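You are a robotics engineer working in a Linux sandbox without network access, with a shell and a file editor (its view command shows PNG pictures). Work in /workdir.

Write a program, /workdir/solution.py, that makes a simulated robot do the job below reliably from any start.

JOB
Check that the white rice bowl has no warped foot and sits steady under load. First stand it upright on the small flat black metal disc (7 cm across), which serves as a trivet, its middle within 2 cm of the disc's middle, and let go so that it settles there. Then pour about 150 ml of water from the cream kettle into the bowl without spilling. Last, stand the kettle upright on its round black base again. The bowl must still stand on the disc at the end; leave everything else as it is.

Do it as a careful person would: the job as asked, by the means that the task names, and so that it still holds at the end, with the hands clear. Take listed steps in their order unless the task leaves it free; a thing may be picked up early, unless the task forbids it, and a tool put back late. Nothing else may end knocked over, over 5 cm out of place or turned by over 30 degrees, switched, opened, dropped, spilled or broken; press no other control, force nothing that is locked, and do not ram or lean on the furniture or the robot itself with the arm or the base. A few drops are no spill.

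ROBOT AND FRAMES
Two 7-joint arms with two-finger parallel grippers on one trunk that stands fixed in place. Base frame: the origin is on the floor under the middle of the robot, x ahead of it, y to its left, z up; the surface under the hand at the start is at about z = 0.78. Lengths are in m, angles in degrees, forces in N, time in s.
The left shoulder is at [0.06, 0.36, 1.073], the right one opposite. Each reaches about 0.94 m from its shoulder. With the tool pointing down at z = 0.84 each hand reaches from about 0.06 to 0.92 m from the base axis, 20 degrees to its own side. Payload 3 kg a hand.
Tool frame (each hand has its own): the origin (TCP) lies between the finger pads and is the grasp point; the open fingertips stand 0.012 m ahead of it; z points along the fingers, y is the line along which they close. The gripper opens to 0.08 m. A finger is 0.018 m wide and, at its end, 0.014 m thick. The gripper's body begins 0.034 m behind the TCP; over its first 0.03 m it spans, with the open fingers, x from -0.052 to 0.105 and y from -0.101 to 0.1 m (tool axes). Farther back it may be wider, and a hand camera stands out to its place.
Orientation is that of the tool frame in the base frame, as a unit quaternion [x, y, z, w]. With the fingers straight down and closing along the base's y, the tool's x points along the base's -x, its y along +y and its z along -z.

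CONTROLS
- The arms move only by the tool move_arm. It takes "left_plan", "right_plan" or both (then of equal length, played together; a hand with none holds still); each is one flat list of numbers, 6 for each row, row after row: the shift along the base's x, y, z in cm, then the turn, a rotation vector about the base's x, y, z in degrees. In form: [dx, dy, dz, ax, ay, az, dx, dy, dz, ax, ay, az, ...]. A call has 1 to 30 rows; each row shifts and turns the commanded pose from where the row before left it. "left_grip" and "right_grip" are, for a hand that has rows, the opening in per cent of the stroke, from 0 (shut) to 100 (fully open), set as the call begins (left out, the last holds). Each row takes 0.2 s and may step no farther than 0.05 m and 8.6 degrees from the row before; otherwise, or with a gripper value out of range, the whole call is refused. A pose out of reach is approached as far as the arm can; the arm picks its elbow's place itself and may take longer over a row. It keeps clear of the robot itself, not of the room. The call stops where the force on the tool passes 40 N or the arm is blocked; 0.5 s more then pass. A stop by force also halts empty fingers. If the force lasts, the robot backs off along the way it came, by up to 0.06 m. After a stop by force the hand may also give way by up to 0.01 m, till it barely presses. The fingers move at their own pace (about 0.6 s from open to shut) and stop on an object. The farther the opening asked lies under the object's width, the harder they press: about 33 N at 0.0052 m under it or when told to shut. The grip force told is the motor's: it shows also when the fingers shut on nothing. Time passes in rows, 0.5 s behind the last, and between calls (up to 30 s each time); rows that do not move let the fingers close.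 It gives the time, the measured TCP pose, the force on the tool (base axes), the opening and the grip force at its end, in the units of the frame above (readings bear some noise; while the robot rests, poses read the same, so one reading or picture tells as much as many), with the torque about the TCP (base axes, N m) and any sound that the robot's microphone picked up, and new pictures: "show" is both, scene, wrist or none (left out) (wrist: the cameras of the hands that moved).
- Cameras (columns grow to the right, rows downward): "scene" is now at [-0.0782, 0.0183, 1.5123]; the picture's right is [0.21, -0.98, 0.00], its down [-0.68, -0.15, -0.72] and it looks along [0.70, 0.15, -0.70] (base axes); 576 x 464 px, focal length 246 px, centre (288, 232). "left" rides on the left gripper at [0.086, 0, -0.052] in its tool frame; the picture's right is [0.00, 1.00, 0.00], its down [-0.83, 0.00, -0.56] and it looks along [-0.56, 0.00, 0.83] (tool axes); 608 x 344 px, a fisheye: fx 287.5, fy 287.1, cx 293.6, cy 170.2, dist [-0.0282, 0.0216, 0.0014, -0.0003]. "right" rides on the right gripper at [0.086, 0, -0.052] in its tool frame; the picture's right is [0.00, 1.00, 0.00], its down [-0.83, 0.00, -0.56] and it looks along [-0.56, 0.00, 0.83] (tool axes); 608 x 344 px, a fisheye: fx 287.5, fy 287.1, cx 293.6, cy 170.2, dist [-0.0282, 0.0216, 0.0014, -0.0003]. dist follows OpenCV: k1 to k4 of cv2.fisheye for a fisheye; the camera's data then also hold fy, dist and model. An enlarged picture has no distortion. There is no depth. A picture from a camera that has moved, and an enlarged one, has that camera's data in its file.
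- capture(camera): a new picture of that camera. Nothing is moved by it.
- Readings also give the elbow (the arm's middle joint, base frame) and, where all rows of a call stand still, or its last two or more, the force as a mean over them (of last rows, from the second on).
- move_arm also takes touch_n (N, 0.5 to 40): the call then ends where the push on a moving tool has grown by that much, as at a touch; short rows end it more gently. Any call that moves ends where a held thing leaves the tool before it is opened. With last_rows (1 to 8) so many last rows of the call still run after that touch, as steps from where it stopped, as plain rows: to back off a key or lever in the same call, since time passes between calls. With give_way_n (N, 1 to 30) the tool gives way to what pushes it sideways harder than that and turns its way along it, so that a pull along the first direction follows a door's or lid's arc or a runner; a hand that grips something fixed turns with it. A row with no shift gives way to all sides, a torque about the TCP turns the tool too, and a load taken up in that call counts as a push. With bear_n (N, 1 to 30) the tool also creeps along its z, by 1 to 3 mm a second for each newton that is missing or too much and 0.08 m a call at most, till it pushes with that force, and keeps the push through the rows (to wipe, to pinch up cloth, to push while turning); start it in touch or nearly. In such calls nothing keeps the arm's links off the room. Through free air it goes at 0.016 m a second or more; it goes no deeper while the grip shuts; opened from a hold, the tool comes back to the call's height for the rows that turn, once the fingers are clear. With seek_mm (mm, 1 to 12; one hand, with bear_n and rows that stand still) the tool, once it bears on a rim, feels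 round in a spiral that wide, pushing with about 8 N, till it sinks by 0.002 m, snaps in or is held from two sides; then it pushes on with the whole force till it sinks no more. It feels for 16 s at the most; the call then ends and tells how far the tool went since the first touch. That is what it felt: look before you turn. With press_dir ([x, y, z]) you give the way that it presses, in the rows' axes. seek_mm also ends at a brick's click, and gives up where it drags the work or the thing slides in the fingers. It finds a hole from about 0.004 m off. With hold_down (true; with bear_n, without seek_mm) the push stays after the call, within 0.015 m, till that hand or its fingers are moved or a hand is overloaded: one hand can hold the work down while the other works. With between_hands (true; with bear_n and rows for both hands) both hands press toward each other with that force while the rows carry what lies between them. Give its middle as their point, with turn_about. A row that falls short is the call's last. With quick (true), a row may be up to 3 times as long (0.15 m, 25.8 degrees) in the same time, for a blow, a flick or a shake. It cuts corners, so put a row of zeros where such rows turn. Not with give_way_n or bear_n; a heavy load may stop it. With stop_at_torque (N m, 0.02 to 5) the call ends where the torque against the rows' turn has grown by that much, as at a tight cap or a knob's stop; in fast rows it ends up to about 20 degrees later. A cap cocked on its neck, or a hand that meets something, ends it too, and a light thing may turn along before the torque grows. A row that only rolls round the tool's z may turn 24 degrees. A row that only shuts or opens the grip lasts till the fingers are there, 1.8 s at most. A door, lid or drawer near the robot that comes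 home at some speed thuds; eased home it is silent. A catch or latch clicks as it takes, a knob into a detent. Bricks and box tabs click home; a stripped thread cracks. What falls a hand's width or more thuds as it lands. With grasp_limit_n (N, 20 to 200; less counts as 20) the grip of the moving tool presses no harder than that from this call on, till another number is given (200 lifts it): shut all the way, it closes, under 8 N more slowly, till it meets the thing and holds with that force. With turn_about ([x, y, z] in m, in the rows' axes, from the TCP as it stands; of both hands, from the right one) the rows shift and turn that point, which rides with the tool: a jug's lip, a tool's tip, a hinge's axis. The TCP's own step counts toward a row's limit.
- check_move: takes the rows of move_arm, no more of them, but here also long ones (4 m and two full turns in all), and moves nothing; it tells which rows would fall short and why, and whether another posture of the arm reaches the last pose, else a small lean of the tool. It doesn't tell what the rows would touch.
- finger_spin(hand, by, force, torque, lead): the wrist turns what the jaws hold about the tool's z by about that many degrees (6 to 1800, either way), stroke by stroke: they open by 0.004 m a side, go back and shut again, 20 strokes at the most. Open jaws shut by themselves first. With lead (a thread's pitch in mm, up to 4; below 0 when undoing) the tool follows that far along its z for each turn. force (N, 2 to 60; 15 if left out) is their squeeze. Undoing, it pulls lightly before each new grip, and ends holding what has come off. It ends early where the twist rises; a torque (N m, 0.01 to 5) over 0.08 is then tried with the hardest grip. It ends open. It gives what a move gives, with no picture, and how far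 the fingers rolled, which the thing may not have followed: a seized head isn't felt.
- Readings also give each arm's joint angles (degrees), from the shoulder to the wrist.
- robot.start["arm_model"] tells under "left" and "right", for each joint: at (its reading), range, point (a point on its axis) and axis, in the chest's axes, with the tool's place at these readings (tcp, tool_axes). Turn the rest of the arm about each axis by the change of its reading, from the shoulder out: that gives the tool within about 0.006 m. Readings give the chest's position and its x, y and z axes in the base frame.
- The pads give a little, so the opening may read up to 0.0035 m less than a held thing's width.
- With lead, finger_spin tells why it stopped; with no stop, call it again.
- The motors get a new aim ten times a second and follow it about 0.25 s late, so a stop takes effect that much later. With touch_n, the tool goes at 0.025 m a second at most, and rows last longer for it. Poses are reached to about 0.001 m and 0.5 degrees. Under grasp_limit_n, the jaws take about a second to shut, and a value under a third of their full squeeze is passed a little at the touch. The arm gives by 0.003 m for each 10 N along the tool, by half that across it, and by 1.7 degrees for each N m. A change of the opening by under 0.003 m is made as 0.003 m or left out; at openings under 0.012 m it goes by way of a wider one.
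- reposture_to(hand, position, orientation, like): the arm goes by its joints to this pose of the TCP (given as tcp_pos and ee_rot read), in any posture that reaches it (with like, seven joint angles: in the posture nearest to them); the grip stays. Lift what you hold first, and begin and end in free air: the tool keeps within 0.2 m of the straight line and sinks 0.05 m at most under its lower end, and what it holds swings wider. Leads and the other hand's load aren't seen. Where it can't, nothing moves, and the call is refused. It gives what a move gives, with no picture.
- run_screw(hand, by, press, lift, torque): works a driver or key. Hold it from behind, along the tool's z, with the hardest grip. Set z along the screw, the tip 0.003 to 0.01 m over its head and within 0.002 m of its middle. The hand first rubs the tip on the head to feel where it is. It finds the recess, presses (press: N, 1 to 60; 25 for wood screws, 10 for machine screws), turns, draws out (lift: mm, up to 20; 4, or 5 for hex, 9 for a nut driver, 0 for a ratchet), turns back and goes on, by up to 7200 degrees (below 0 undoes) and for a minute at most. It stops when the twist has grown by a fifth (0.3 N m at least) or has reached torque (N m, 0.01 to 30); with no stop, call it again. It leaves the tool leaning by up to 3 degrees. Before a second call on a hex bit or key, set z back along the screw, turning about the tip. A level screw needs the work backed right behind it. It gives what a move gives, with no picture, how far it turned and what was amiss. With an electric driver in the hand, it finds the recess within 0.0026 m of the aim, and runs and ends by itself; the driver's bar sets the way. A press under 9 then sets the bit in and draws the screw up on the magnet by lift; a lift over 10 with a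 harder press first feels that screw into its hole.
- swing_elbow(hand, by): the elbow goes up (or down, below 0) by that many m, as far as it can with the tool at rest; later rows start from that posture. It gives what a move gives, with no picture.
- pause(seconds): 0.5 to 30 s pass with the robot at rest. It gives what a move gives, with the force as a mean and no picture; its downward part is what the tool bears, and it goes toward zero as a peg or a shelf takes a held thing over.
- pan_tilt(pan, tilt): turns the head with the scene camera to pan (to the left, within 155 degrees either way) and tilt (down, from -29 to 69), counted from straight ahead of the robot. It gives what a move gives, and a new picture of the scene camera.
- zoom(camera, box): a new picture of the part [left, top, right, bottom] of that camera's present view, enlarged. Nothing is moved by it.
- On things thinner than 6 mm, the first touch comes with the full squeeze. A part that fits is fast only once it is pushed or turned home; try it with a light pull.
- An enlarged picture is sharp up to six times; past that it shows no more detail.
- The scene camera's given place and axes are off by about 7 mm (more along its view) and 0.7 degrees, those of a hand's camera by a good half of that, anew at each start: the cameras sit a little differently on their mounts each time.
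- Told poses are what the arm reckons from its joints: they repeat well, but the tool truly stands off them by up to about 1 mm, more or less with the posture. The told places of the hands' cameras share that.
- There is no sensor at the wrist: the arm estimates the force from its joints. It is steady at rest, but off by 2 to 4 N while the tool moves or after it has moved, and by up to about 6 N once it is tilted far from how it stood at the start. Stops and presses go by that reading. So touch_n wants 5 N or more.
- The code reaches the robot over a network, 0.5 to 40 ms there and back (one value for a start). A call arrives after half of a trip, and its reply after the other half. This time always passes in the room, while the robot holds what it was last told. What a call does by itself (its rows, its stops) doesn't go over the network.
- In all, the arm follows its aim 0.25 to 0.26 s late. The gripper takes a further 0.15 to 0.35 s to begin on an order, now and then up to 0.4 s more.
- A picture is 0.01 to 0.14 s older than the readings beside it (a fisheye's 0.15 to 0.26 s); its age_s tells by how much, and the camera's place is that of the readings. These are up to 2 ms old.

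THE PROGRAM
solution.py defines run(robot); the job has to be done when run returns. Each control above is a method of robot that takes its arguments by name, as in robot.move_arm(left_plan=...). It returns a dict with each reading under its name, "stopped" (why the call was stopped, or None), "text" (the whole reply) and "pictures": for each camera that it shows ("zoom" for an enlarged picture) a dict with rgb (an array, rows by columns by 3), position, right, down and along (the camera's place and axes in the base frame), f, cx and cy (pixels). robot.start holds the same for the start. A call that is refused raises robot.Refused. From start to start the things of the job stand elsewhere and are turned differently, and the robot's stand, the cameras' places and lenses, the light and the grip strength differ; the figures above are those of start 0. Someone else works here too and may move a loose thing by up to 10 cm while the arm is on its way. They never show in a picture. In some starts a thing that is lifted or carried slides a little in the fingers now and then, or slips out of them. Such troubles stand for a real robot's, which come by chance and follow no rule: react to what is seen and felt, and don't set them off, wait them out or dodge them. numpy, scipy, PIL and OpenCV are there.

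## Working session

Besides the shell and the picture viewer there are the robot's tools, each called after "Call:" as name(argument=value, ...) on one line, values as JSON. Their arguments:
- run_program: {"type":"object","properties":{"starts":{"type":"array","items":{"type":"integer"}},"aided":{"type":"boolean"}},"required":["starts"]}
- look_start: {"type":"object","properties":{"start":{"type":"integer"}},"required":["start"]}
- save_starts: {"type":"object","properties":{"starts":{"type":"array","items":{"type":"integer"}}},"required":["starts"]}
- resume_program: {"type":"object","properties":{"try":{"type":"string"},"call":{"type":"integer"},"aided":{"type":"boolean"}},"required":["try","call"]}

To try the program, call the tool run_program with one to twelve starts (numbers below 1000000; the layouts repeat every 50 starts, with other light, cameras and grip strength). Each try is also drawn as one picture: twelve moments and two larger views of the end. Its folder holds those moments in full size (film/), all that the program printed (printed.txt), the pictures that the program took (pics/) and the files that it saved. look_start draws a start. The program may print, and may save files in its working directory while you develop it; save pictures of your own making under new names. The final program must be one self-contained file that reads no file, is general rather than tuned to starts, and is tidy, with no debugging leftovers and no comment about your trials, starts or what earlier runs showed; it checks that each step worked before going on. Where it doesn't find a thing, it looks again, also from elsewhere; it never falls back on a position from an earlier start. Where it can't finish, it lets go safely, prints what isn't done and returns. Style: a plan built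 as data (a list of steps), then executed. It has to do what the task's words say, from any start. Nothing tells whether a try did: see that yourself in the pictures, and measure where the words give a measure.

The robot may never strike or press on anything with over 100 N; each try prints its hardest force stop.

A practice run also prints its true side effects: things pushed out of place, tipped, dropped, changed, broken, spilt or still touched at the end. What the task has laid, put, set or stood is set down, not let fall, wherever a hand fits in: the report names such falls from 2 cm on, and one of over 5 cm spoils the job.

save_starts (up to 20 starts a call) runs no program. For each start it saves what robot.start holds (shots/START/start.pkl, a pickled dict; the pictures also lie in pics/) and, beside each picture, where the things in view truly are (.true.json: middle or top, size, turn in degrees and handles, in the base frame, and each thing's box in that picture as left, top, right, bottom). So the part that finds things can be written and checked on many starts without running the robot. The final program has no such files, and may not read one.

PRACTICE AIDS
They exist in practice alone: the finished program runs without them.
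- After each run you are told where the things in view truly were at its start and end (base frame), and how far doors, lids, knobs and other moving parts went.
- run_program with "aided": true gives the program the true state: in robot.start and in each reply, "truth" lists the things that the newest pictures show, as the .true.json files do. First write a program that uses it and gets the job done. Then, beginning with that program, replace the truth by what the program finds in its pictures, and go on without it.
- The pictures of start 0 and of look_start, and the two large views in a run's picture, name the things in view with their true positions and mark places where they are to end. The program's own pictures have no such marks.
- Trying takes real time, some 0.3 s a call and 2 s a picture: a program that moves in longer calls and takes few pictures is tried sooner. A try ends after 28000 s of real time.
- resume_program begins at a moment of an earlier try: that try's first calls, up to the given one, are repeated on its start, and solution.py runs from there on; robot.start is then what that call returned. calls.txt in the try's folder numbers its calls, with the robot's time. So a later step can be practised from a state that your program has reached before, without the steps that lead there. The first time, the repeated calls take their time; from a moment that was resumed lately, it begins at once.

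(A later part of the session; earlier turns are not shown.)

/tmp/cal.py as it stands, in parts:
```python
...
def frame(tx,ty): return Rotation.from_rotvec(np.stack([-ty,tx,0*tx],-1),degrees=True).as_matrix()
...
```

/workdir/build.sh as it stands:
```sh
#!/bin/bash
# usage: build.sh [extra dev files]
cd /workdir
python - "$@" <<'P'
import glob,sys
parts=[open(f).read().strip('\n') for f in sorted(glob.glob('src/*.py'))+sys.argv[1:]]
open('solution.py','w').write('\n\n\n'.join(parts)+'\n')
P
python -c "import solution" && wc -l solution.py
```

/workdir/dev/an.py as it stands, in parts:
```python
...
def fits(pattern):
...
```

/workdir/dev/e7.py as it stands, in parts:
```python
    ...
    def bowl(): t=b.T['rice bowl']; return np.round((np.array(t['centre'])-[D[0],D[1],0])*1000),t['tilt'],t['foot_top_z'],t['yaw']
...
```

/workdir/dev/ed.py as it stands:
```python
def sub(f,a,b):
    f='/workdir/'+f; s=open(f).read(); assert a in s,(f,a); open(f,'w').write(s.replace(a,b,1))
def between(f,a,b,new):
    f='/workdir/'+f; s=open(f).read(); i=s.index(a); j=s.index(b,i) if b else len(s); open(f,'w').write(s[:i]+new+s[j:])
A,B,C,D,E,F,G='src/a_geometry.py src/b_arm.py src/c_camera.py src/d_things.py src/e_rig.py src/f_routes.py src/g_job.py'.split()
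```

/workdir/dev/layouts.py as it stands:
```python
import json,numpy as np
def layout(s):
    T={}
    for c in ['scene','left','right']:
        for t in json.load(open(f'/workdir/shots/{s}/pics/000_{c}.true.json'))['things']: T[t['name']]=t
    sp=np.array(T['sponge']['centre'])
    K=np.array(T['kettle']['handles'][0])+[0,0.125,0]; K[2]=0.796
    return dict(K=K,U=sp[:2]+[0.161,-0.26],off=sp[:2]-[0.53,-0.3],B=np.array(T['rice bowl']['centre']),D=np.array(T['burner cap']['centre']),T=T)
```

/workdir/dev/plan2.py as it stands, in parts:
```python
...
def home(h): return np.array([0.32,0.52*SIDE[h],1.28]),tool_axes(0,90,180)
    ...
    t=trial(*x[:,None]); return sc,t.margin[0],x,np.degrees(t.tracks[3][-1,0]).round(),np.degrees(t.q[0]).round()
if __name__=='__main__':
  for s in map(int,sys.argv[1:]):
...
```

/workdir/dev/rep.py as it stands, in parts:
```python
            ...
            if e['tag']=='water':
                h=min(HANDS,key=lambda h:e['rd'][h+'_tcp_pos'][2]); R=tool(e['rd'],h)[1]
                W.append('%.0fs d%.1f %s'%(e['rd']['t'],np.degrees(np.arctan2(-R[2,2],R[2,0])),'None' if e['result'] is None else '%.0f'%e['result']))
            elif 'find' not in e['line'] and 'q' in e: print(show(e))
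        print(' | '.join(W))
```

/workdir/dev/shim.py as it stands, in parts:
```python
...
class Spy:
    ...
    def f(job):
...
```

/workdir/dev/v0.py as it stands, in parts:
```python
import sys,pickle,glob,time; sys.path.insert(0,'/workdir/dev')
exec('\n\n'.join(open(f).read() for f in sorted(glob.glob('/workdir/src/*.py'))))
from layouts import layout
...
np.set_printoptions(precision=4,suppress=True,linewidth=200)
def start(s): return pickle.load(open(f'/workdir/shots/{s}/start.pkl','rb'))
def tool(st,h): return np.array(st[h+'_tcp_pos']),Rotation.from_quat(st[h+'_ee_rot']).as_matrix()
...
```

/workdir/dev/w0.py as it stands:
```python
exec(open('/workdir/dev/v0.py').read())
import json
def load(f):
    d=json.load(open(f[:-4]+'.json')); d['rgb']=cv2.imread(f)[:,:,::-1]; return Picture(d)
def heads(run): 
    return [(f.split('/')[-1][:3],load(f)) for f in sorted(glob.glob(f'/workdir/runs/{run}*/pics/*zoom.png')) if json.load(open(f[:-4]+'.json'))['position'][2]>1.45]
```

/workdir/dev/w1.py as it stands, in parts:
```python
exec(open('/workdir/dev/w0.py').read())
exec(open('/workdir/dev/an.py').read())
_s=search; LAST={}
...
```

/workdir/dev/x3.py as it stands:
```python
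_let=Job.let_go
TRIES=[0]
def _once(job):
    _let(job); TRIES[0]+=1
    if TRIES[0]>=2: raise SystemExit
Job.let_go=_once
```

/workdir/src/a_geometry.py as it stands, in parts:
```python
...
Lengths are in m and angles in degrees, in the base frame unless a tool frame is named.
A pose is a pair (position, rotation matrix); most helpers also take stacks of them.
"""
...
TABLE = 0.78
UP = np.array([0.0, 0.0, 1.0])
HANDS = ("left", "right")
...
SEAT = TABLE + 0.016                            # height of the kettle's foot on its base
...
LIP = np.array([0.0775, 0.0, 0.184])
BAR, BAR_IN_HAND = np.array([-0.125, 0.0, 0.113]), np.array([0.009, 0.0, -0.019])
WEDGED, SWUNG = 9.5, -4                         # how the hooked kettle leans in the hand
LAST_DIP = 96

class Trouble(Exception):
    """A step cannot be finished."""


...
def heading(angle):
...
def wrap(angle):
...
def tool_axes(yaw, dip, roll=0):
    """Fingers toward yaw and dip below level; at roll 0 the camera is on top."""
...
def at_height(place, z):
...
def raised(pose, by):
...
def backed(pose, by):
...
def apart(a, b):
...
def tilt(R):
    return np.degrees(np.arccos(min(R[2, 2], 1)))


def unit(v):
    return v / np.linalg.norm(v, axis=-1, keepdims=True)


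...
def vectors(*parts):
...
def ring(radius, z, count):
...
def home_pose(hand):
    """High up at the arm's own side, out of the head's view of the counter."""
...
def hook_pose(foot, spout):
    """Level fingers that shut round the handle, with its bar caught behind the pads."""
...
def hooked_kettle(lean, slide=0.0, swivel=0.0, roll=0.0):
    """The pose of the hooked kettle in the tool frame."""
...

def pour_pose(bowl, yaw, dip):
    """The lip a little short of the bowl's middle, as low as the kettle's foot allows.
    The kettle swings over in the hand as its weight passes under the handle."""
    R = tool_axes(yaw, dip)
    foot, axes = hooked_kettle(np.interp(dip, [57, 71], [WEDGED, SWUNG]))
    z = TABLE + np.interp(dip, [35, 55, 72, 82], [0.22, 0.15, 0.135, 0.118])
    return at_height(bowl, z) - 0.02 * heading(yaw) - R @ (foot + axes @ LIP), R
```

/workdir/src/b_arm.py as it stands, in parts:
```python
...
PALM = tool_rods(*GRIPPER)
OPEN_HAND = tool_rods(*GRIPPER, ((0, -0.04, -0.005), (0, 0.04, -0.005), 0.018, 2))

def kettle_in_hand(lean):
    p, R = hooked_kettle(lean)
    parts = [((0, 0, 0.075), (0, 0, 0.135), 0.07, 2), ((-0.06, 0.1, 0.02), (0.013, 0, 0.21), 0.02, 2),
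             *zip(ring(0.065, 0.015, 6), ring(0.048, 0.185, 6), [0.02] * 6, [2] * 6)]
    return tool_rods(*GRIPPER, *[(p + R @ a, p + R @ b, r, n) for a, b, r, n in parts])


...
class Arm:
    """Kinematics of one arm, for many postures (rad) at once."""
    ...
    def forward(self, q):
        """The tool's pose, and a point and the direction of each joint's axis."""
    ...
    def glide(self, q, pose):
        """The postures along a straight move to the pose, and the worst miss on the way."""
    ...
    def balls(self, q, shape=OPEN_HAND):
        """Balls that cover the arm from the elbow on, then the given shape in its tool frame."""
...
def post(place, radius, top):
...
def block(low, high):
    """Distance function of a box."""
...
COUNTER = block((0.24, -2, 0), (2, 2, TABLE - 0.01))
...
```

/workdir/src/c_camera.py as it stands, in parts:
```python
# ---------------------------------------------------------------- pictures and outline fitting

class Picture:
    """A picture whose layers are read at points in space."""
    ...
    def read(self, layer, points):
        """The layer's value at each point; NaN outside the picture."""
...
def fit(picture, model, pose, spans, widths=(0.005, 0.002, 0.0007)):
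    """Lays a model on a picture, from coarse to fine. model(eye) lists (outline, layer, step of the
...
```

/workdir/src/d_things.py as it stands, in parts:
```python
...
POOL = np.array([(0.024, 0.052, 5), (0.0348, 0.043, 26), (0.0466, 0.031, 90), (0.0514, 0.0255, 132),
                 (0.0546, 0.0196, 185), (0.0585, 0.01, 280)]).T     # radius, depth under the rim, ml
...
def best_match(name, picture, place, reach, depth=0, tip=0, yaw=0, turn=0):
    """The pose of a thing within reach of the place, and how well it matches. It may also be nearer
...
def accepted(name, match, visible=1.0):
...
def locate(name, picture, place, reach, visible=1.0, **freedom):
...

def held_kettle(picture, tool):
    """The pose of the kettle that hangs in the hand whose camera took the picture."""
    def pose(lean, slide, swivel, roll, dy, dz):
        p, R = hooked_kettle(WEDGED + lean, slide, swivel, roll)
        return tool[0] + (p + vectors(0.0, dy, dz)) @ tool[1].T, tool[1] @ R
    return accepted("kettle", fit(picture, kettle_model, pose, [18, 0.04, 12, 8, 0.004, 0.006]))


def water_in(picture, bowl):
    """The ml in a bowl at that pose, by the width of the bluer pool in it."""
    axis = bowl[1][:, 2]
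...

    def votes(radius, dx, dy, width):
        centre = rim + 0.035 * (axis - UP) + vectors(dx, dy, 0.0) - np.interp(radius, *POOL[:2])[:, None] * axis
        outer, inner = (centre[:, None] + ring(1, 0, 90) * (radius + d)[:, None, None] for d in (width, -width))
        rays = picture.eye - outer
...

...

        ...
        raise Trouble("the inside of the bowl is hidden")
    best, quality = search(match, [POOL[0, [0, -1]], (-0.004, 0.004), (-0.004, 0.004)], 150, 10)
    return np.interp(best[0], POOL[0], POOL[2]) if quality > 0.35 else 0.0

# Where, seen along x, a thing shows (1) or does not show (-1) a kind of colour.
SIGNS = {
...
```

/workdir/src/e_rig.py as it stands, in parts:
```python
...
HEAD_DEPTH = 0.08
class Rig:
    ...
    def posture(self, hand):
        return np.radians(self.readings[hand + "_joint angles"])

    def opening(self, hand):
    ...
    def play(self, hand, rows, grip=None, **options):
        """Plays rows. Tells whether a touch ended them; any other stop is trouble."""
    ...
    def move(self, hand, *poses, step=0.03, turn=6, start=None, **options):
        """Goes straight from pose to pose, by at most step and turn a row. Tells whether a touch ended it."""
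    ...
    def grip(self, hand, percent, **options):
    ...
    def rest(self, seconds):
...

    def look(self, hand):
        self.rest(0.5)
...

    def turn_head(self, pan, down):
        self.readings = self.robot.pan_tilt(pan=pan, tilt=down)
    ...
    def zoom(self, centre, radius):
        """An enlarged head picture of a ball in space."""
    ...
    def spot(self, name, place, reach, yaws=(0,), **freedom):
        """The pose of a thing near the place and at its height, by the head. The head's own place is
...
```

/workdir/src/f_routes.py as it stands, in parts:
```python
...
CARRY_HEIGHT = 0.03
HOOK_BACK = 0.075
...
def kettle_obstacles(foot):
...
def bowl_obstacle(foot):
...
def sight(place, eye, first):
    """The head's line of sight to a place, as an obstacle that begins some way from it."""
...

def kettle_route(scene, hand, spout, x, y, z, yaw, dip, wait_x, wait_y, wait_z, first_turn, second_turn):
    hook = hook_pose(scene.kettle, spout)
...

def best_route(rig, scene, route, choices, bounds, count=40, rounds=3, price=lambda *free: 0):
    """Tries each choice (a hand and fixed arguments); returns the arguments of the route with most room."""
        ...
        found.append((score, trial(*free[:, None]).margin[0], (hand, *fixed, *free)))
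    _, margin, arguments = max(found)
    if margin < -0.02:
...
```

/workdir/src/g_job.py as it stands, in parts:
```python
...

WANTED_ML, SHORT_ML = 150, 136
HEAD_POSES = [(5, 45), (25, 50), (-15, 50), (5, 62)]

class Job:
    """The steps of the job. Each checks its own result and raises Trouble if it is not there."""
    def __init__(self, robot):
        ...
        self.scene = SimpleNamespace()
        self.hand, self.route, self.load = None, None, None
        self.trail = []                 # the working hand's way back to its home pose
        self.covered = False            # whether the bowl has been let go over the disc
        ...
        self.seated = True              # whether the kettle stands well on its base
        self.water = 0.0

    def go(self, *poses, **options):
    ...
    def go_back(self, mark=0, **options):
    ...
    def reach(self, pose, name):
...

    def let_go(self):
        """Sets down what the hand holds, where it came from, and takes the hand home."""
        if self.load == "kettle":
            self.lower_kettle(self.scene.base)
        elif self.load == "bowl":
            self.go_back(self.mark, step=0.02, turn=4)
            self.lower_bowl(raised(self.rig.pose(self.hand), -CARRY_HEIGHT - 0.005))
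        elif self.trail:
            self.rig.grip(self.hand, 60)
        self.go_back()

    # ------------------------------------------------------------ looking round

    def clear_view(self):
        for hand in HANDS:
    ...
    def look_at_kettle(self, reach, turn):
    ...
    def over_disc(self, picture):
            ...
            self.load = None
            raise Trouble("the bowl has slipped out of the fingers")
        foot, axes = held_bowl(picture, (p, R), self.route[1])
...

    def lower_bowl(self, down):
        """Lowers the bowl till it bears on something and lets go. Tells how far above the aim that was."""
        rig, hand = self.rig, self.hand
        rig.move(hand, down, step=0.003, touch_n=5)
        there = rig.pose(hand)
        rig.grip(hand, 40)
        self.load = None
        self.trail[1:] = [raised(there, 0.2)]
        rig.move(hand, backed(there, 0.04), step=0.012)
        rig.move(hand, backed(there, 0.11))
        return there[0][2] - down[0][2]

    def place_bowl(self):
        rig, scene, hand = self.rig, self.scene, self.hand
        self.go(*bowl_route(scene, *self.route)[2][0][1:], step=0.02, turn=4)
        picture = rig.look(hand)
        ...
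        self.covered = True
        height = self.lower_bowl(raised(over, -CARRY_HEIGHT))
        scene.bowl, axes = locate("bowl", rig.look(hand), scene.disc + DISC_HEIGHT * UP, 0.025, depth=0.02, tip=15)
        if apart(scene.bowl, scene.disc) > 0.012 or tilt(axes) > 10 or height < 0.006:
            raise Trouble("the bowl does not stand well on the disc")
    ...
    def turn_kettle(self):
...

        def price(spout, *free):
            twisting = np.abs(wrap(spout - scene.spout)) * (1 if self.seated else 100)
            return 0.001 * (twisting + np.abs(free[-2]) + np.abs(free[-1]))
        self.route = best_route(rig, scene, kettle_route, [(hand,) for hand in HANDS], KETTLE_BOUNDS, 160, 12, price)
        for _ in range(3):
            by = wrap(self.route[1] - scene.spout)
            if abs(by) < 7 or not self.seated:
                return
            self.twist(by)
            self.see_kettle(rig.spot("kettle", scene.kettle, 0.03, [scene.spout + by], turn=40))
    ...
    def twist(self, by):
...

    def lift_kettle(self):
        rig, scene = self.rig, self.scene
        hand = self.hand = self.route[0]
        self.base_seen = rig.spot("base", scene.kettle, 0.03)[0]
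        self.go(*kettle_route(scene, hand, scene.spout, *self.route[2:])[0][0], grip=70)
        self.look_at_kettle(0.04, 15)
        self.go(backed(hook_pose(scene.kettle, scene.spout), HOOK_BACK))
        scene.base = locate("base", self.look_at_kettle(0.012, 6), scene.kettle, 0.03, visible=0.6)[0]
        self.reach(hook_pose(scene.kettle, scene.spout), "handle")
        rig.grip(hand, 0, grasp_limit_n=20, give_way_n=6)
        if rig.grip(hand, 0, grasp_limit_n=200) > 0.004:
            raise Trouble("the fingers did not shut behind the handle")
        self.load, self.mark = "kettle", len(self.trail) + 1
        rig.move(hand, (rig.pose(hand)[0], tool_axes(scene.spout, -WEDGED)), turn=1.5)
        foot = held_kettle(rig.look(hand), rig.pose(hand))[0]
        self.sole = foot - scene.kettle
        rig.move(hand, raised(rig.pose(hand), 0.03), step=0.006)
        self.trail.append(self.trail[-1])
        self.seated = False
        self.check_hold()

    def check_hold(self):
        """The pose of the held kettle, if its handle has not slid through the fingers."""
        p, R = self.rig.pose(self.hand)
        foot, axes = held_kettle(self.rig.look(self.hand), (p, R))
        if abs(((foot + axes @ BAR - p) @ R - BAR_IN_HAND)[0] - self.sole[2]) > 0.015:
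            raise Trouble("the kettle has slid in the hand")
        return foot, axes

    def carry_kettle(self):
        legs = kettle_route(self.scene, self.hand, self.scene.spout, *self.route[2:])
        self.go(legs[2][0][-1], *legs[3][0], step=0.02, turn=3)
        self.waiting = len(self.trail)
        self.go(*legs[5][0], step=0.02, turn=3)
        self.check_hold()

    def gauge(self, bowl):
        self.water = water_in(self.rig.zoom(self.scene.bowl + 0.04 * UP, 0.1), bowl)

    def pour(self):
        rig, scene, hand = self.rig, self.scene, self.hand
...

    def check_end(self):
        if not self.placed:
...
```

View /tmp/m.png

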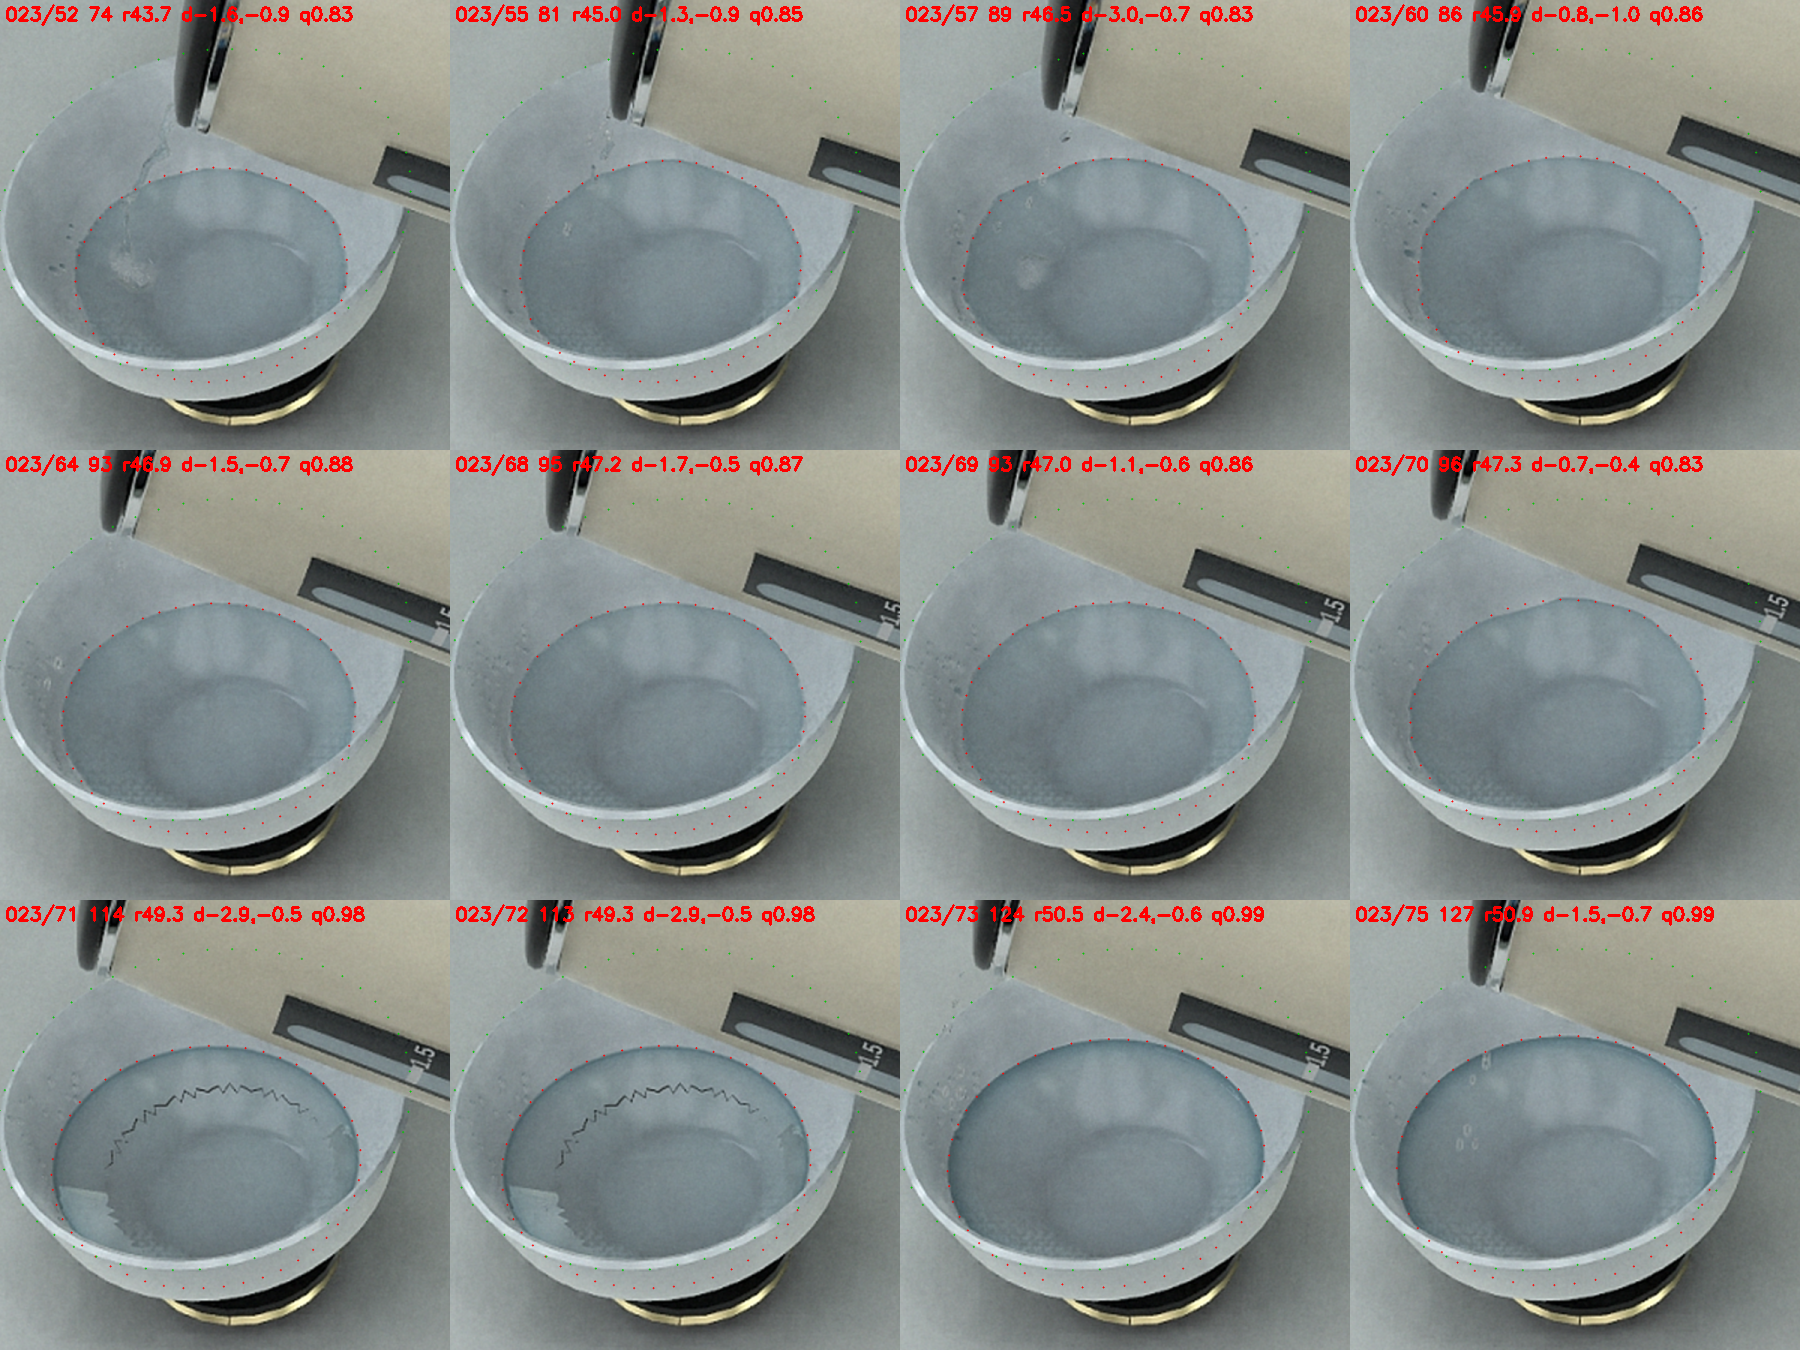

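```bash
cd /workdir; export OMP_NUM_THREADS=1; python - <<'E'
exec(open('dev/ed.py').read())
between(A,'WEDGED, SWUNG','\n\nclass Trouble','''WEDGED = 9.5                                    # how far the upright kettle leans forward in the hand
LAST_DIP = 106
''')
between(A,'def pour_pose',None,'''def usual_hang(dip):
    """The hooked kettle swings back in the hand in two stages as the hand tips forward."""
    return hooked_kettle(np.interp(dip, [57, 71, 81, 94], [WEDGED, -4, -4, -17]))


def pour_pose(bowl, yaw, dip, hang):
    """The lip a little short of the bowl's middle, as low as the kettle's foot allows."""
    R = tool_axes(yaw, dip)
    z = TABLE + np.interp(tilt(R @ hang[1]), [45, 55, 70, 78], [0.2, 0.16, 0.132, 0.12])
    return vectors(bowl[0], bowl[1], z) - 0.026 * heading(yaw) - R @ (hang[0] + hang[1] @ LIP), R
''')
sub(A,'np.arccos(min(R[2, 2], 1))','np.arccos(np.minimum(R[..., 2, 2], 1))')
sub(B,'''def kettle_in_hand(lean):
    p, R = hooked_kettle(lean)''','''def kettle_in_hand(dip):
    p, R = usual_hang(dip)''')
between(F,'def kettle_route','def best_route','''def kettle_route(scene, hand, spout, x, y, z, yaw, dip, wait_x, wait_y, wait_z, wait_yaw, pour_yaw):
    hook = hook_pose(scene.kettle, spout)
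    ready, wedged = backed(hook, HOOK_BACK), (hook[0], tool_axes(spout, -WEDGED))
    waiting = vectors(wait_x, wait_y, wait_z), tool_axes(wait_yaw, 20)
    pouring = [pour_pose(scene.bowl, pour_yaw, d, usual_hang(d)) for d in (35, 55, 70, 82, 94, 101)]
    around = [COUNTER, scene.clutter, bowl_obstacle(scene.bowl)]
    watched = around[:2] + [sight(scene.bowl + 0.04 * UP, scene.eye, 0.2)]
    return [([(vectors(x, y, z), tool_axes(yaw, dip)), raised(ready, 0.15)], OPEN_HAND,
             around + kettle_obstacles(scene.kettle)),
            ([ready, hook, wedged], PALM, around),
            ([raised(wedged, 0.04), backed(raised(hook, 0.1), 0.04)], PALM, around),
            ([waiting], kettle_in_hand(0), around),
            ([waiting], kettle_in_hand(0), [sight(scene.kettle, scene.eye, 0.05)]),
            (pouring[:1], kettle_in_hand(0), around),
            (pouring[1:2], kettle_in_hand(0), watched),
            (pouring[2:4], kettle_in_hand(75), watched),
            (pouring[4:], kettle_in_hand(94), watched)]


KETTLE_BOUNDS = [(-50, 50), (0.3, 0.65), (-0.4, 0.4), (1.1, 1.35), (-100, 100), (20, 70),
                 (0.35, 0.72), (-0.4, 0.45), (1.05, 1.3), (-100, 100), (-140, 140)]


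''')
E
cat > dev/plan3.py <<'E'
import sys,pickle,time,types; sys.path.insert(0,'/workdir/dev')
src=''.join(open('/workdir/src/'+f).read()+'\n\n' for f in ('a_geometry.py','b_arm.py','c_camera.py','f_routes.py'))
exec(src.replace("    _, margin, arguments = max(found)","    _, margin, arguments = max(found); print(' ',*['%s%.0f'%(f[2][0][0],1000*f[1]) for f in found],arguments[0][0],np.round([arguments[i] for i in(1,-2,-1)]).tolist(),end='')"))
from layouts import layout
def scene_of(s):
    st=pickle.load(open(f'/workdir/shots/{s}/start.pkl','rb')); L=layout(s)
    arms={h:Arm(st,h) for h in HANDS}; q={}
    for h in HANDS:
        q0=np.radians(st[h+'_joint angles'])[None]; hp=home_pose(h)
        q0=arms[h].glide(q0,(np.array([0.38,st[h+'_tcp_pos'][1],1.28]),hp[1]))[0][-1]; q[h]=arms[h].glide(q0,hp)[0][-1,0]
    rig=types.SimpleNamespace(arms=arms,posture=lambda h:q[h])
    mug=L['T'].get('mug'); mugs=[post(mug['centre'],0.055,0.875)] if mug else []
    mugs.append(block((0.83,L['K'][1]+0.2,0),(2,2,0.875))); mugs.append(post(L['off']+[0.43,0.72],0.11,0.85))
    return rig,L,types.SimpleNamespace(bowl=at_height(L['D'],TABLE+0.016),disc=at_height(L['D'],TABLE),kettle=L['K'],spout=90,urn=L['U'],eye=np.array(st['pictures']['scene']['position']),clutter=lambda p:np.min([m(p) for m in mugs],0))
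def visible(rig,sc,a):
    arm=rig.arms[a[0]]; q=rig.posture(a[0])[None]; out=[]
    for poses,shape,_ in kettle_route(sc,*a):
        for pose in poses:
            q=arm.glide(q,pose)[0][-1]; c,r=arm.balls(q,shape); c=c[0]
            pts=sc.bowl+ring(0.052,0.038,36); v=unit(sc.eye-pts); far=(pts-sc.bowl)[:,:2]@unit((sc.bowl-sc.eye)[:2])>-0.02
            d=np.linalg.norm(np.cross(c[None]-pts[:,None],v[:,None]),axis=-1)
            out.append(((d>r).all(1))[far].mean())
    return np.round(out[-4:],1).tolist()
if __name__=='__main__':
  for s in map(int,sys.argv[1:]):
    rig,L,sc=scene_of(s); t0=time.time()
    print(s,L['D'][:2].round(2),L['K'][:2].round(2),end='')
    try:
        a=best_route(rig,sc,kettle_route,[(h,) for h in HANDS],KETTLE_BOUNDS,160,12,lambda spout,*f:0.001*(abs(wrap(spout-90))+abs(f[-2]-spout)+abs(f[-1]-f[-2])))
        print('',visible(rig,sc,a),end='')
    except Trouble as e: print('TROUBLE',e,end='')
    print(' %.0fs'%(time.time()-t0),flush=True)
E
python dev/plan3.py $(seq 0 19) > /tmp/p0.txt & python dev/plan3.py $(seq 20 39) > /tmp/p1.txt; wait; cat /tmp/p0.txt /tmp/p1.txt
```

```text
0 [0.38 0.33] [ 0.79 -0.1 ]  l21 r21 l [30.0, 64.0, 122.0] [1.0, 0.9, 0.9, 0.8] 11s
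1 [0.33 0.41] [ 0.79 -0.08]  l21 r-260 l [33.0, 69.0, 127.0] [1.0, 0.9, 0.9, 0.9] 12s
2 [0.37 0.13] [ 0.71 -0.09]  l21 r21 l [38.0, 93.0, 113.0] [1.0, 1.0, 0.9, 0.8] 11s
3 [0.48 0.11] [ 0.79 -0.07]  l21 r21 r [41.0, 81.0, 125.0] [1.0, 1.0, 1.0, 1.0] 11s
4 [ 0.38 -0.14] [ 0.79 -0.34]  l-5 r21 r [-42.0, -51.0, -115.0] [1.0, 1.0, 1.0, 0.9] 11s
5 [0.43 0.04] [ 0.84 -0.25]  l21 r21 l [-18.0, 63.0, -129.0] [1.0, 1.0, 1.0, 1.0] 12s
6 [0.37 0.04] [ 0.79 -0.2 ]  l21 r21 l [13.0, 42.0, -138.0] [1.0, 1.0, 1.0, 1.0] 12s
7 [0.5  0.33] [ 0.84 -0.24]  l21 r-50 l [-3.0, 0.0, 102.0] [1.0, 0.9, 1.0, 1.0] 11s
8 [0.4  0.28] [ 0.88 -0.19]  l21 r21 l [-2.0, 83.0, 114.0] [1.0, 0.9, 0.9, 0.9] 11s
9 [0.36 0.29] [ 0.88 -0.09]  l21 r21 l [18.0, 89.0, 127.0] [1.0, 1.0, 0.9, 0.8] 11s
10 [ 0.42 -0.04] [ 0.88 -0.19]  l21 r-65 l [-5.0, 40.0, -140.0] [1.0, 1.0, 1.0, 1.0] 12s
11 [0.34 0.04] [ 0.79 -0.16]  l21 r21 l [9.0, 46.0, -140.0] [1.0, 1.0, 1.0, 1.0] 11s
12 [0.37 0.21] [ 0.79 -0.12]  l21 r21 r [40.0, 90.0, 137.0] [1.0, 1.0, 1.0, 1.0] 10s
13 [0.54 0.22] [ 0.84 -0.29]  l21 r-42 l [-22.0, 40.0, 87.0] [1.0, 0.9, 0.9, 0.9] 11s
14 [0.34 0.39] [ 0.83 -0.09]  l21 r21 l [25.0, 72.0, 127.0] [1.0, 0.9, 0.9, 0.8] 11s
15 [0.42 0.01] [ 0.75 -0.19]  l21 r21 r [33.0, 84.0, 137.0] [1.0, 1.0, 1.0, 1.0] 11s
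16 [0.44 0.17] [ 0.88 -0.14]  l21 r21 l [9.0, 100.0, 101.0] [1.0, 0.9, 0.9, 0.8] 11s
17 [0.41 0.19] [ 0.79 -0.19]  l21 r21 l [14.0, 73.0, 108.0] [1.0, 0.9, 0.9, 0.8] 11s
18 [ 0.4  -0.12] [ 0.84 -0.26]  l5 r21 r [-33.0, -32.0, -104.0] [1.0, 0.8, 0.8, 0.8] 13s
19 [0.44 0.45] [ 0.79 -0.04]  l21 r-551 l [39.0, 85.0, 114.0] [1.0, 1.0, 1.0, 1.0] 12s
20 [0.46 0.32] [ 0.83 -0.14]  l21 r21 l [18.0, 84.0, 110.0] [1.0, 1.0, 1.0, 0.9] 12s
21 [ 0.42 -0.15] [ 0.79 -0.27]  l2 r2 r [-38.0, -38.0, -96.0] [1.0, 0.8, 0.8, 0.8] 12s
22 [0.41 0.29] [ 0.86 -0.14]  l21 r21 l [14.0, 86.0, 114.0] [1.0, 0.9, 0.9, 0.9] 11s
23 [0.32 0.22] [ 0.79 -0.13]  l21 r21 l [25.0, 90.0, 133.0] [1.0, 1.0, 1.0, 0.9] 11s
24 [0.33 0.32] [ 0.79 -0.01]  l21 r21 l [42.0, 88.0, 129.0] [1.0, 0.9, 0.9, 0.9] 11s
25 [ 0.46 -0.1 ] [ 0.79 -0.3 ]  l-9 r20 r [-11.0, 20.0, -85.0] [0.9, 0.7, 0.7, 0.7] 11s
26 [0.38 0.46] [ 0.79 -0.09]  l21 r-2058 l [32.0, 68.0, 118.0] [1.0, 0.9, 1.0, 0.9] 12s
27 [0.46 0.42] [ 0.79 -0.14]  l21 r-1272 l [19.0, 86.0, 110.0] [1.0, 0.9, 0.9, 1.0] 11s
28 [0.37 0.38] [ 0.79 -0.17]  l21 r21 l [18.0, 71.0, 120.0] [1.0, 0.9, 0.9, 0.8] 11s
29 [0.48 0.18] [ 0.84 -0.18]  l21 r21 l [8.0, 90.0, 94.0] [1.0, 0.8, 0.8, 0.8] 11s
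30 [0.41 0.06] [ 0.84 -0.09]  l21 r21 l [23.0, 41.0, -140.0] [1.0, 1.0, 1.0, 1.0] 12s
31 [0.43 0.34] [ 0.79 -0.12]  l21 r21 l [27.0, 93.0, 111.0] [1.0, 0.9, 0.9, 0.9] 11s
32 [0.35 0.31] [ 0.7  -0.19]  l21 r21 l [25.0, 37.0, 129.0] [1.0, 1.0, 1.0, 0.9] 11s
33 [ 0.5  -0.15] [ 0.84 -0.28]  l-42 r-7 r [-41.0, -46.0, -80.0] [0.9, 0.7, 0.6, 0.7] 11s
34 [0.48 0.38] [ 0.72 -0.14]  l21 r-97 l [30.0, 59.0, 107.0] [1.0, 1.0, 1.0, 1.0] 10s
35 [0.36 0.21] [ 0.7  -0.14]  l21 r21 l [31.0, 84.0, 122.0] [1.0, 1.0, 0.9, 0.9] 10s
36 [0.48 0.29] [ 0.79 -0.2 ]  l21 r11 l [12.0, 87.0, 104.0] [1.0, 0.9, 0.9, 0.9] 10s
37 [ 0.32 -0.12] [ 0.79 -0.25]  l21 r21 r [-47.0, -50.0, -124.0] [1.0, 1.0, 1.0, 0.9] 12s
38 [0.37 0.05] [ 0.72 -0.14]  l21 r21 r [38.0, 85.0, 131.0] [1.0, 1.0, 1.0, 1.0] 11s
39 [0.44 0.16] [ 0.79 -0.23]  l21 r10 l [7.0, 19.0, 106.0] [1.0, 0.9, 0.9, 0.9] 12s
```

```bash
cd /workdir; export OMP_NUM_THREADS=1; python - <<'E'
exec(open('dev/ed.py').read())
sub(F,'wait_yaw, pour_yaw):','wait_yaw, last_turn):')
sub(F,'pour_pose(scene.bowl, pour_yaw, d,','pour_pose(scene.bowl, wait_yaw + last_turn, d,')
sub(F,'(-100, 100), (-140, 140)]','(-100, 100), (-100, 100)]')
sub('dev/plan3.py','abs(f[-1]-f[-2])','abs(f[-1])')
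between(D,'def held_kettle','def water_in','''def held_kettle(picture, tool, spans=(16, 0.045, 12, 8, 0.004, 0.006)):
    """The pose of the kettle that hangs in the hand whose camera took the picture."""
    def pose(lean, slide, swivel, roll, dy, dz):
        p, R = hooked_kettle(lean - 4, slide, swivel, roll)
        return tool[0] + (p + vectors(0.0, dy, dz)) @ tool[1].T, tool[1] @ R
    return accepted("kettle", fit(picture, kettle_model, pose, spans))


''')
E
cat > /tmp/t1.py <<'E'
exec(open('/workdir/dev/w0.py').read())
exec(open('/workdir/dev/an.py').read())
E=fits('023')
for e in E:
    if e['tag']=='kettle' and len(e['spans'])==6 and e['spans'][0]==18:
        T=tool(e['rd'],'left'); out=[]
        for sp in ((16,0.045,12,8,0.004,0.006),(16,0.045,8,0,0,0),(16,0.045,0,0,0,0)):
            t0=time.time(); p,R=held_kettle(e['P'],T,sp); dt=time.time()-t0
            A=T[1].T@R; lean=np.degrees(np.arctan2(A[2,2],A[0,2]))
            out.append('%.1f %s %.2fs'%(lean,((p+R@LIP-T[0])@T[1]*1000).round(),dt))
        k=e['T']['kettle']; c=(np.array(k['centre'])-np.array(k['handles'][0]))@T[1]
        print(e['i'],*out,'true',c.round(3))
src=open('/workdir/src/d_things.py').read(); w=src[src.index('def water_in'):src.index('# Where, seen along')]
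good=[e for e in E if e['i']==82][0]['result'][:2]
S=[(x['P'],good) for x in E if x['i'] in(47,48,49,50,52,55,60,64,68,70,71,72,73,74,75,76,100)]
for run,ns in (('015',('111','114','117','120','123','127','133','145','162','166')),('017',('123','209'))):
    H=heads(run); b=best_match('bowl',H[-1][1],np.array([0.483,0.117,0.7965]),0.03,0.06,10)[:2]; S+=[(P,b) for n,P in H if n in ns]
for off,dz in ((0.004,0),(0.0015,0),(0.0015,0.002),(0.0007,0.002)):
    exec(w.replace('0.004',str(off)).replace('np.interp(radius, *POOL[:2])[:, None]','(np.interp(radius, *POOL[:2])[:, None]+%g)'%dz))
    print(off,dz,' '.join('%3.0f'%water_in(P,b) for P,b in S))
E
python /tmp/t1.py
```

```text
32 9.2 [ 49.   0. 192.] 0.58s 9.7 [ 48.   0. 193.] 0.21s 9.7 [ 48.   0. 193.] 0.13s true [-0.029  0.     0.09 ]
33 9.8 [ 47.   1. 192.] 0.58s 9.4 [ 47.   1. 193.] 0.21s 10.2 [ 47.   0. 193.] 0.12s true [-0.03   0.001  0.09 ]
34 7.1 [ 52.  -1. 189.] 0.61s 7.6 [ 52.  -2. 191.] 0.21s 7.1 [ 52.  -0. 190.] 0.13s true [-0.03  0.    0.09]
78 7.5 [ 51.   0. 189.] 0.57s 6.7 [ 52.   0. 190.] 0.21s 6.6 [ 52.   0. 190.] 0.13s true [-0.03 -0.    0.09]
79 7.5 [ 51.  -0. 189.] 0.59s 6.7 [ 52.  -0. 190.] 0.22s 10.6 [ 45.   0. 194.] 0.12s true [-0.029 -0.001  0.089]
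93 9.5 [ 48.   1. 192.] 0.58s 9.9 [ 48.   0. 193.] 0.21s 9.8 [ 48.  -0. 193.] 0.12s true [-0.029  0.     0.091]
94 9.9 [ 46.   1. 192.] 0.58s 10.3 [ 46.   1. 194.] 0.21s 10.0 [ 46.   0. 193.] 0.12s true [-0.03  0.    0.09]
96 9.8 [ 46.   1. 192.] 0.57s 10.3 [ 46.   1. 193.] 0.20s 10.2 [ 46.  -0. 193.] 0.13s true [-0.03  0.    0.09]
97 10.2 [ 46.   0. 192.] 0.60s 10.3 [ 46.   0. 194.] 0.21s 10.3 [ 46.   0. 194.] 0.13s true [-0.03   0.001  0.09 ]
0.004 0   0  28  46  62  74  81  86  93  95  96 114 113 124 112 127 120 120   0  33 110 109 110 124 122 122 131 177   0 135
0.0015 0   0  26  45  60  74  81  86  92  94  96 109 109 121 111 127 115 115   0  33 107 109 110 125 123 131 149 172   0 136
0.0015 0.002   0  29  46  62  75  82  87  93  96  97 115 114 125 113 128 121 121   0  34 116 110 112 131 131 139 162 179   0 138
0.0007 0.002   0   0  46  60  75  82  87  93  97  97 112 112 124 113 129 119 119   0  34 110 113 115 135 144 155 167 173   0 137
```

```bash
cd /workdir; export OMP_NUM_THREADS=1; python - <<'E'
exec(open('dev/ed.py').read())
between(D,'def held_kettle','def water_in','''def held_kettle(picture, tool, quick=False):
    """How the kettle hangs in the hand whose camera took the picture: its pose in the tool frame."""
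    def pose(lean, slide, swivel, roll, dy, dz):
        p, R = hooked_kettle(lean, slide, swivel, roll)
        return tool[0] + (p + vectors(0.0, dy, dz)) @ tool[1].T, tool[1] @ R
    spans = [22, 0.045, 10] + ([0, 0, 0] if quick else [8, 0.004, 0.006])
    p, R = accepted("kettle", fit(picture, kettle_model, pose, spans))
    return (p - tool[0]) @ tool[1], tool[1].T @ R


''')
between(D,'POOL = ','HANDLE','''POOL = np.array([(0.024, 0.054, 5), (0.0348, 0.045, 26), (0.0466, 0.033, 88), (0.0514, 0.0275, 129),
                 (0.0546, 0.0216, 180), (0.0585, 0.012, 272)]).T    # radius, depth under the rim, ml
''')
sub(D,'(-0.004, 0.004), (-0.004, 0.004)], 150, 10)','(-0.0015, 0.0015), (-0.0015, 0.0015)], 100, 6)')
between(E,'    def look(self','    def turn_head','''    def picture(self, hand):
        return Picture(self.readings["pictures"][hand], self.pose(hand)[1] @ self.mounts[hand])

    def look(self, hand):
        self.play(hand, np.zeros((2, 6)), show="wrist")
        return self.picture(hand)

''')
between(G,'WANTED_ML','class Job','''WANTED_ML, SHORT_ML = 150, 138
STOP_LEVELS = [128, 158, 158]       # a first, rippled pool looks smaller than it is; the others top it up
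HEAD_POSES = [(5, 45), (25, 50), (-15, 50), (5, 62)]


''')
between(G,'    def let_go','    # ------------------------------------------------------------ looking','''    def let_go(self):
        """Sets down what the hand holds, where it came from, and takes the hand home."""
        if self.load == "kettle":
            self.lower_kettle()
        elif self.load == "bowl":
            if self.rig.opening(self.hand) > 0.002:
                self.go_back(self.mark, step=0.02, turn=4)
                self.lower_bowl(raised(self.rig.pose(self.hand), -CARRY_HEIGHT - 0.005))
            self.release_bowl()
        elif self.trail:
            self.rig.grip(self.hand, 60)
        self.go_back()

''')
sub(G,'''            self.load = None
            raise Trouble("the bowl has slipped''','''            raise Trouble("the bowl has slipped''')
between(G,'    def lower_bowl','    def place_bowl','''    def lower_bowl(self, down):
        """Lowers the bowl till it bears on something. Tells how far above the aim that was."""
        self.rig.move(self.hand, down, step=0.003, touch_n=5)
        return self.rig.pose(self.hand)[0][2] - down[0][2]

    def release_bowl(self):
        rig, hand = self.rig, self.hand
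        there = rig.pose(hand)
        rig.grip(hand, 40)
        self.load = None
        self.trail[1:] = [raised(there, 0.2)]
        rig.move(hand, backed(there, 0.04), step=0.012)
        rig.move(hand, backed(there, 0.11))

''')
sub(G,'''raised(over, -CARRY_HEIGHT))
''','''raised(over, -CARRY_HEIGHT))
        self.release_bowl()
''')
between(G,'        def price','        self.route = best_route(rig, scene, kettle_route','''        def price(spout, *free):
            twisting = np.abs(wrap(spout - scene.spout)) * (1 if self.seated else 100)
            return 0.001 * (twisting + np.abs(free[-2] - spout) + np.abs(free[-1]))
''')
sub(G,'abs(by) < 7','abs(by) < 8')
sub(G,'self.twist(by)','self.twist(1.05 * by)')
between(G,'    def lift_kettle','    def check_end','''    def lift_kettle(self):
        rig, scene = self.rig, self.scene
        hand = self.hand = self.route[0]
        self.base_seen = rig.spot("base", scene.kettle, 0.03)[0]
        self.go(*kettle_route(scene, hand, scene.spout, *self.route[2:])[0][0], grip=70)
        self.look_at_kettle(0.04, 15)
        self.go(backed(hook_pose(scene.kettle, scene.spout), HOOK_BACK))
        scene.base = locate("base", self.look_at_kettle(0.012, 6), scene.kettle, 0.03, visible=0.6)[0]
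        self.reach(hook_pose(scene.kettle, scene.spout), "handle")
        rig.grip(hand, 0, grasp_limit_n=20, give_way_n=6)
        if rig.grip(hand, 0, grasp_limit_n=200) > 0.004:
            raise Trouble("the fingers did not shut behind the handle")
        self.load, self.mark = "kettle", len(self.trail)
        self.seated = False
        wedged = rig.pose(hand)[0], tool_axes(scene.spout, -WEDGED)
        rig.move(hand, wedged, raised(wedged, 0.04), step=0.006, turn=1.5)
        if self.kettle_foot()[2] < SEAT + 0.02:
            raise Trouble("the kettle has slid in the hand")
        rig.move(hand, kettle_route(scene, hand, scene.spout, *self.route[2:])[2][0][-1], step=0.02, turn=3)

    def kettle_foot(self):
        picture = self.rig.look(self.hand)
        p, R = self.rig.pose(self.hand)
        self.hang = held_kettle(picture, (p, R))
        return p + R @ self.hang[0]

    def carry_kettle(self):
        scene = self.scene
        self.go(*kettle_route(scene, self.hand, scene.spout, *self.route[2:])[3][0], step=0.02, turn=3)
        self.kettle_foot()
        self.tip(35, step=0.02, turn=3)

    def tip(self, dip, **pace):
        """Tips the hand with the kettle's lip over the bowl, and notes how far the kettle was tipped before."""
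        rig, hand = self.rig, self.hand
        self.tilts[len(self.trail):] = []
        self.tilts += [tilt(rig.pose(hand)[1] @ self.hang[1])] * (len(self.trail) + 1 - len(self.tilts))
        self.go(pour_pose(self.scene.bowl, sum(self.route[-2:]), dip, self.hang), show="wrist", **pace)
        self.hang = held_kettle(rig.picture(hand), rig.pose(hand), quick=True)

    def gauge(self):
        return water_in(self.rig.zoom(self.scene.bowl + 0.04 * UP, 0.1), self.bowl_seen)

    def pour_to(self, level, dry_dip):
        """Tips the kettle on whenever the water runs too slowly, till the pool is about to reach the level.
        No water is expected short of dry_dip."""
        rig, hand = self.rig, self.hand
        flow, step = 0, 3 if self.water == 0 else 1
        while self.water + flow < level:
            dip, missing, then = dip_of(rig.pose(hand)[1]), level - self.water, rig.readings["t"]
            if flow > min(missing / 4, 15):
                step = 0.7
                rig.rest(0.5)
            elif dip < LAST_DIP:
                step = min(1.4 * step, np.clip(missing / 30, 1.5, 3))
                self.tip(dip + np.clip(dry_dip - dip, step, 4), step=0.01, turn=1.5)
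            else:
                return
            lapse = rig.readings["t"] - then
            water = self.gauge() or self.water + flow * lapse
            flow, self.water = max(water - self.water, 0) / lapse, water

    def pour(self):
        rig, hand = self.rig, self.hand
        self.tip(46, step=0.015, turn=2)
        self.follow_bowl()
        dry_dip = 0
        for level in STOP_LEVELS:
            self.pour_to(level, dry_dip)
            dry_dip = dip_of(rig.pose(hand)[1]) - 2
            low = np.flatnonzero(np.array(self.tilts) < tilt(rig.pose(hand)[1] @ self.hang[1]) - 5)
            self.go_back(low[-1], step=0.02, turn=3.5)
            rig.rest(0.5)
            self.kettle_foot()
            self.water = self.gauge()
            if self.water >= SHORT_ML:
                return
        raise Trouble(f"only {self.water:.0f} ml are in the bowl")

    def follow_bowl(self):
        """Makes sure that the bowl has not stirred since the head saw it unhidden."""
        foot, axes = self.bowl_seen
        picture = self.rig.zoom(foot + 0.04 * UP, 0.1)
        accepted("bowl", fit(picture, bowl_model, lambda dx, dy: (foot + vectors(dx, dy, 0.0), axes), [0.002] * 2), 0.7)

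    def lower_kettle(self):
        """Stands the held kettle on its base, lets go and backs off."""
        rig, hand, scene = self.rig, self.hand, self.scene
        self.go_back(self.mark, step=0.02, turn=3)
        R = tool_axes(scene.spout, -WEDGED)
        for height, step in ((0.02, 0.012), (-0.005, 0.004)):
            self.kettle_foot()
            over = scene.base + height * UP - R @ self.hang[0], R
            rig.move(hand, (at_height(over[0], max(over[0][2], rig.pose(hand)[0][2] - 0.05)), R), over, step=step, turn=2)
        hook = rig.pose(hand)[0], tool_axes(scene.spout, 0)
        rig.move(hand, hook, turn=1.5)
        rig.grip(hand, 70)
        self.load = None
        del self.trail[self.mark - 1:]
        rig.move(hand, backed(hook, HOOK_BACK), step=0.012)

    def return_kettle(self):
        rig, scene = self.rig, self.scene
        if len(self.trail) > self.mark + 1:
            self.go_back(self.mark + 1, step=0.02, turn=3.5)
            with suppress(Trouble):
                shift = rig.spot("base", self.base_seen, 0.11)[0] - self.base_seen
                scene.base = scene.base + shift * (np.linalg.norm(shift) > 0.004)
        self.lower_kettle()
        scene.kettle = scene.base
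        picture = self.look_at_kettle(0.02, 8)
        if apart(scene.kettle, locate("base", picture, scene.base, 0.02, visible=0.6)[0]) > 0.008:
            raise Trouble("the kettle does not stand well on its base")
        self.seated = True
        self.go_back()

''')
sub(A,'def unit(v)','''def dip_of(R):
    return np.degrees(np.arctan2(-R[2, 2], R[2, 0]))


def unit(v)''')
sub(G,'''        self.water = 0.0
''','''        self.water, self.tilts = 0.0, []
''')
sub(G,'''        def price(spout''','''        self.bowl_seen = locate("bowl", rig.zoom(scene.bowl + 0.04 * UP, 0.1), scene.bowl, 0.015, depth=HEAD_DEPTH, tip=10)

        def price(spout''')
sub('dev/rep.py',"'%.0fs d%.1f %s'%(e['rd']['t'],np.degrees(np.arctan2(-R[2,2],R[2,0])),","'%.0fs d%.0f/%d %s'%(e['rd']['t'],np.degrees(np.arctan2(-R[2,2],R[2,0])),e['T']['kettle']['tilt'] if e['T'] else 0,")
sub('dev/rep.py',"'find' not in e['line'] and","'find' not in e['line'] and 'pour_to' not in e['line'] and")
sub('dev/rep.py',"            elif 'find'","            elif 'pour_to' in e['line']: W.append('(%.0f q%.2f)'%(tilt(e['result'][1]),e['result'][2]))\n            elif 'find'")
sub('dev/rep.py',"' | '.join(W)","' '.join(w+(' |' if w[0]!='(' else '') for w in W)")
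E
./build.sh dev/shim.py dev/x3.py
```

```text
1218 solution.py
```

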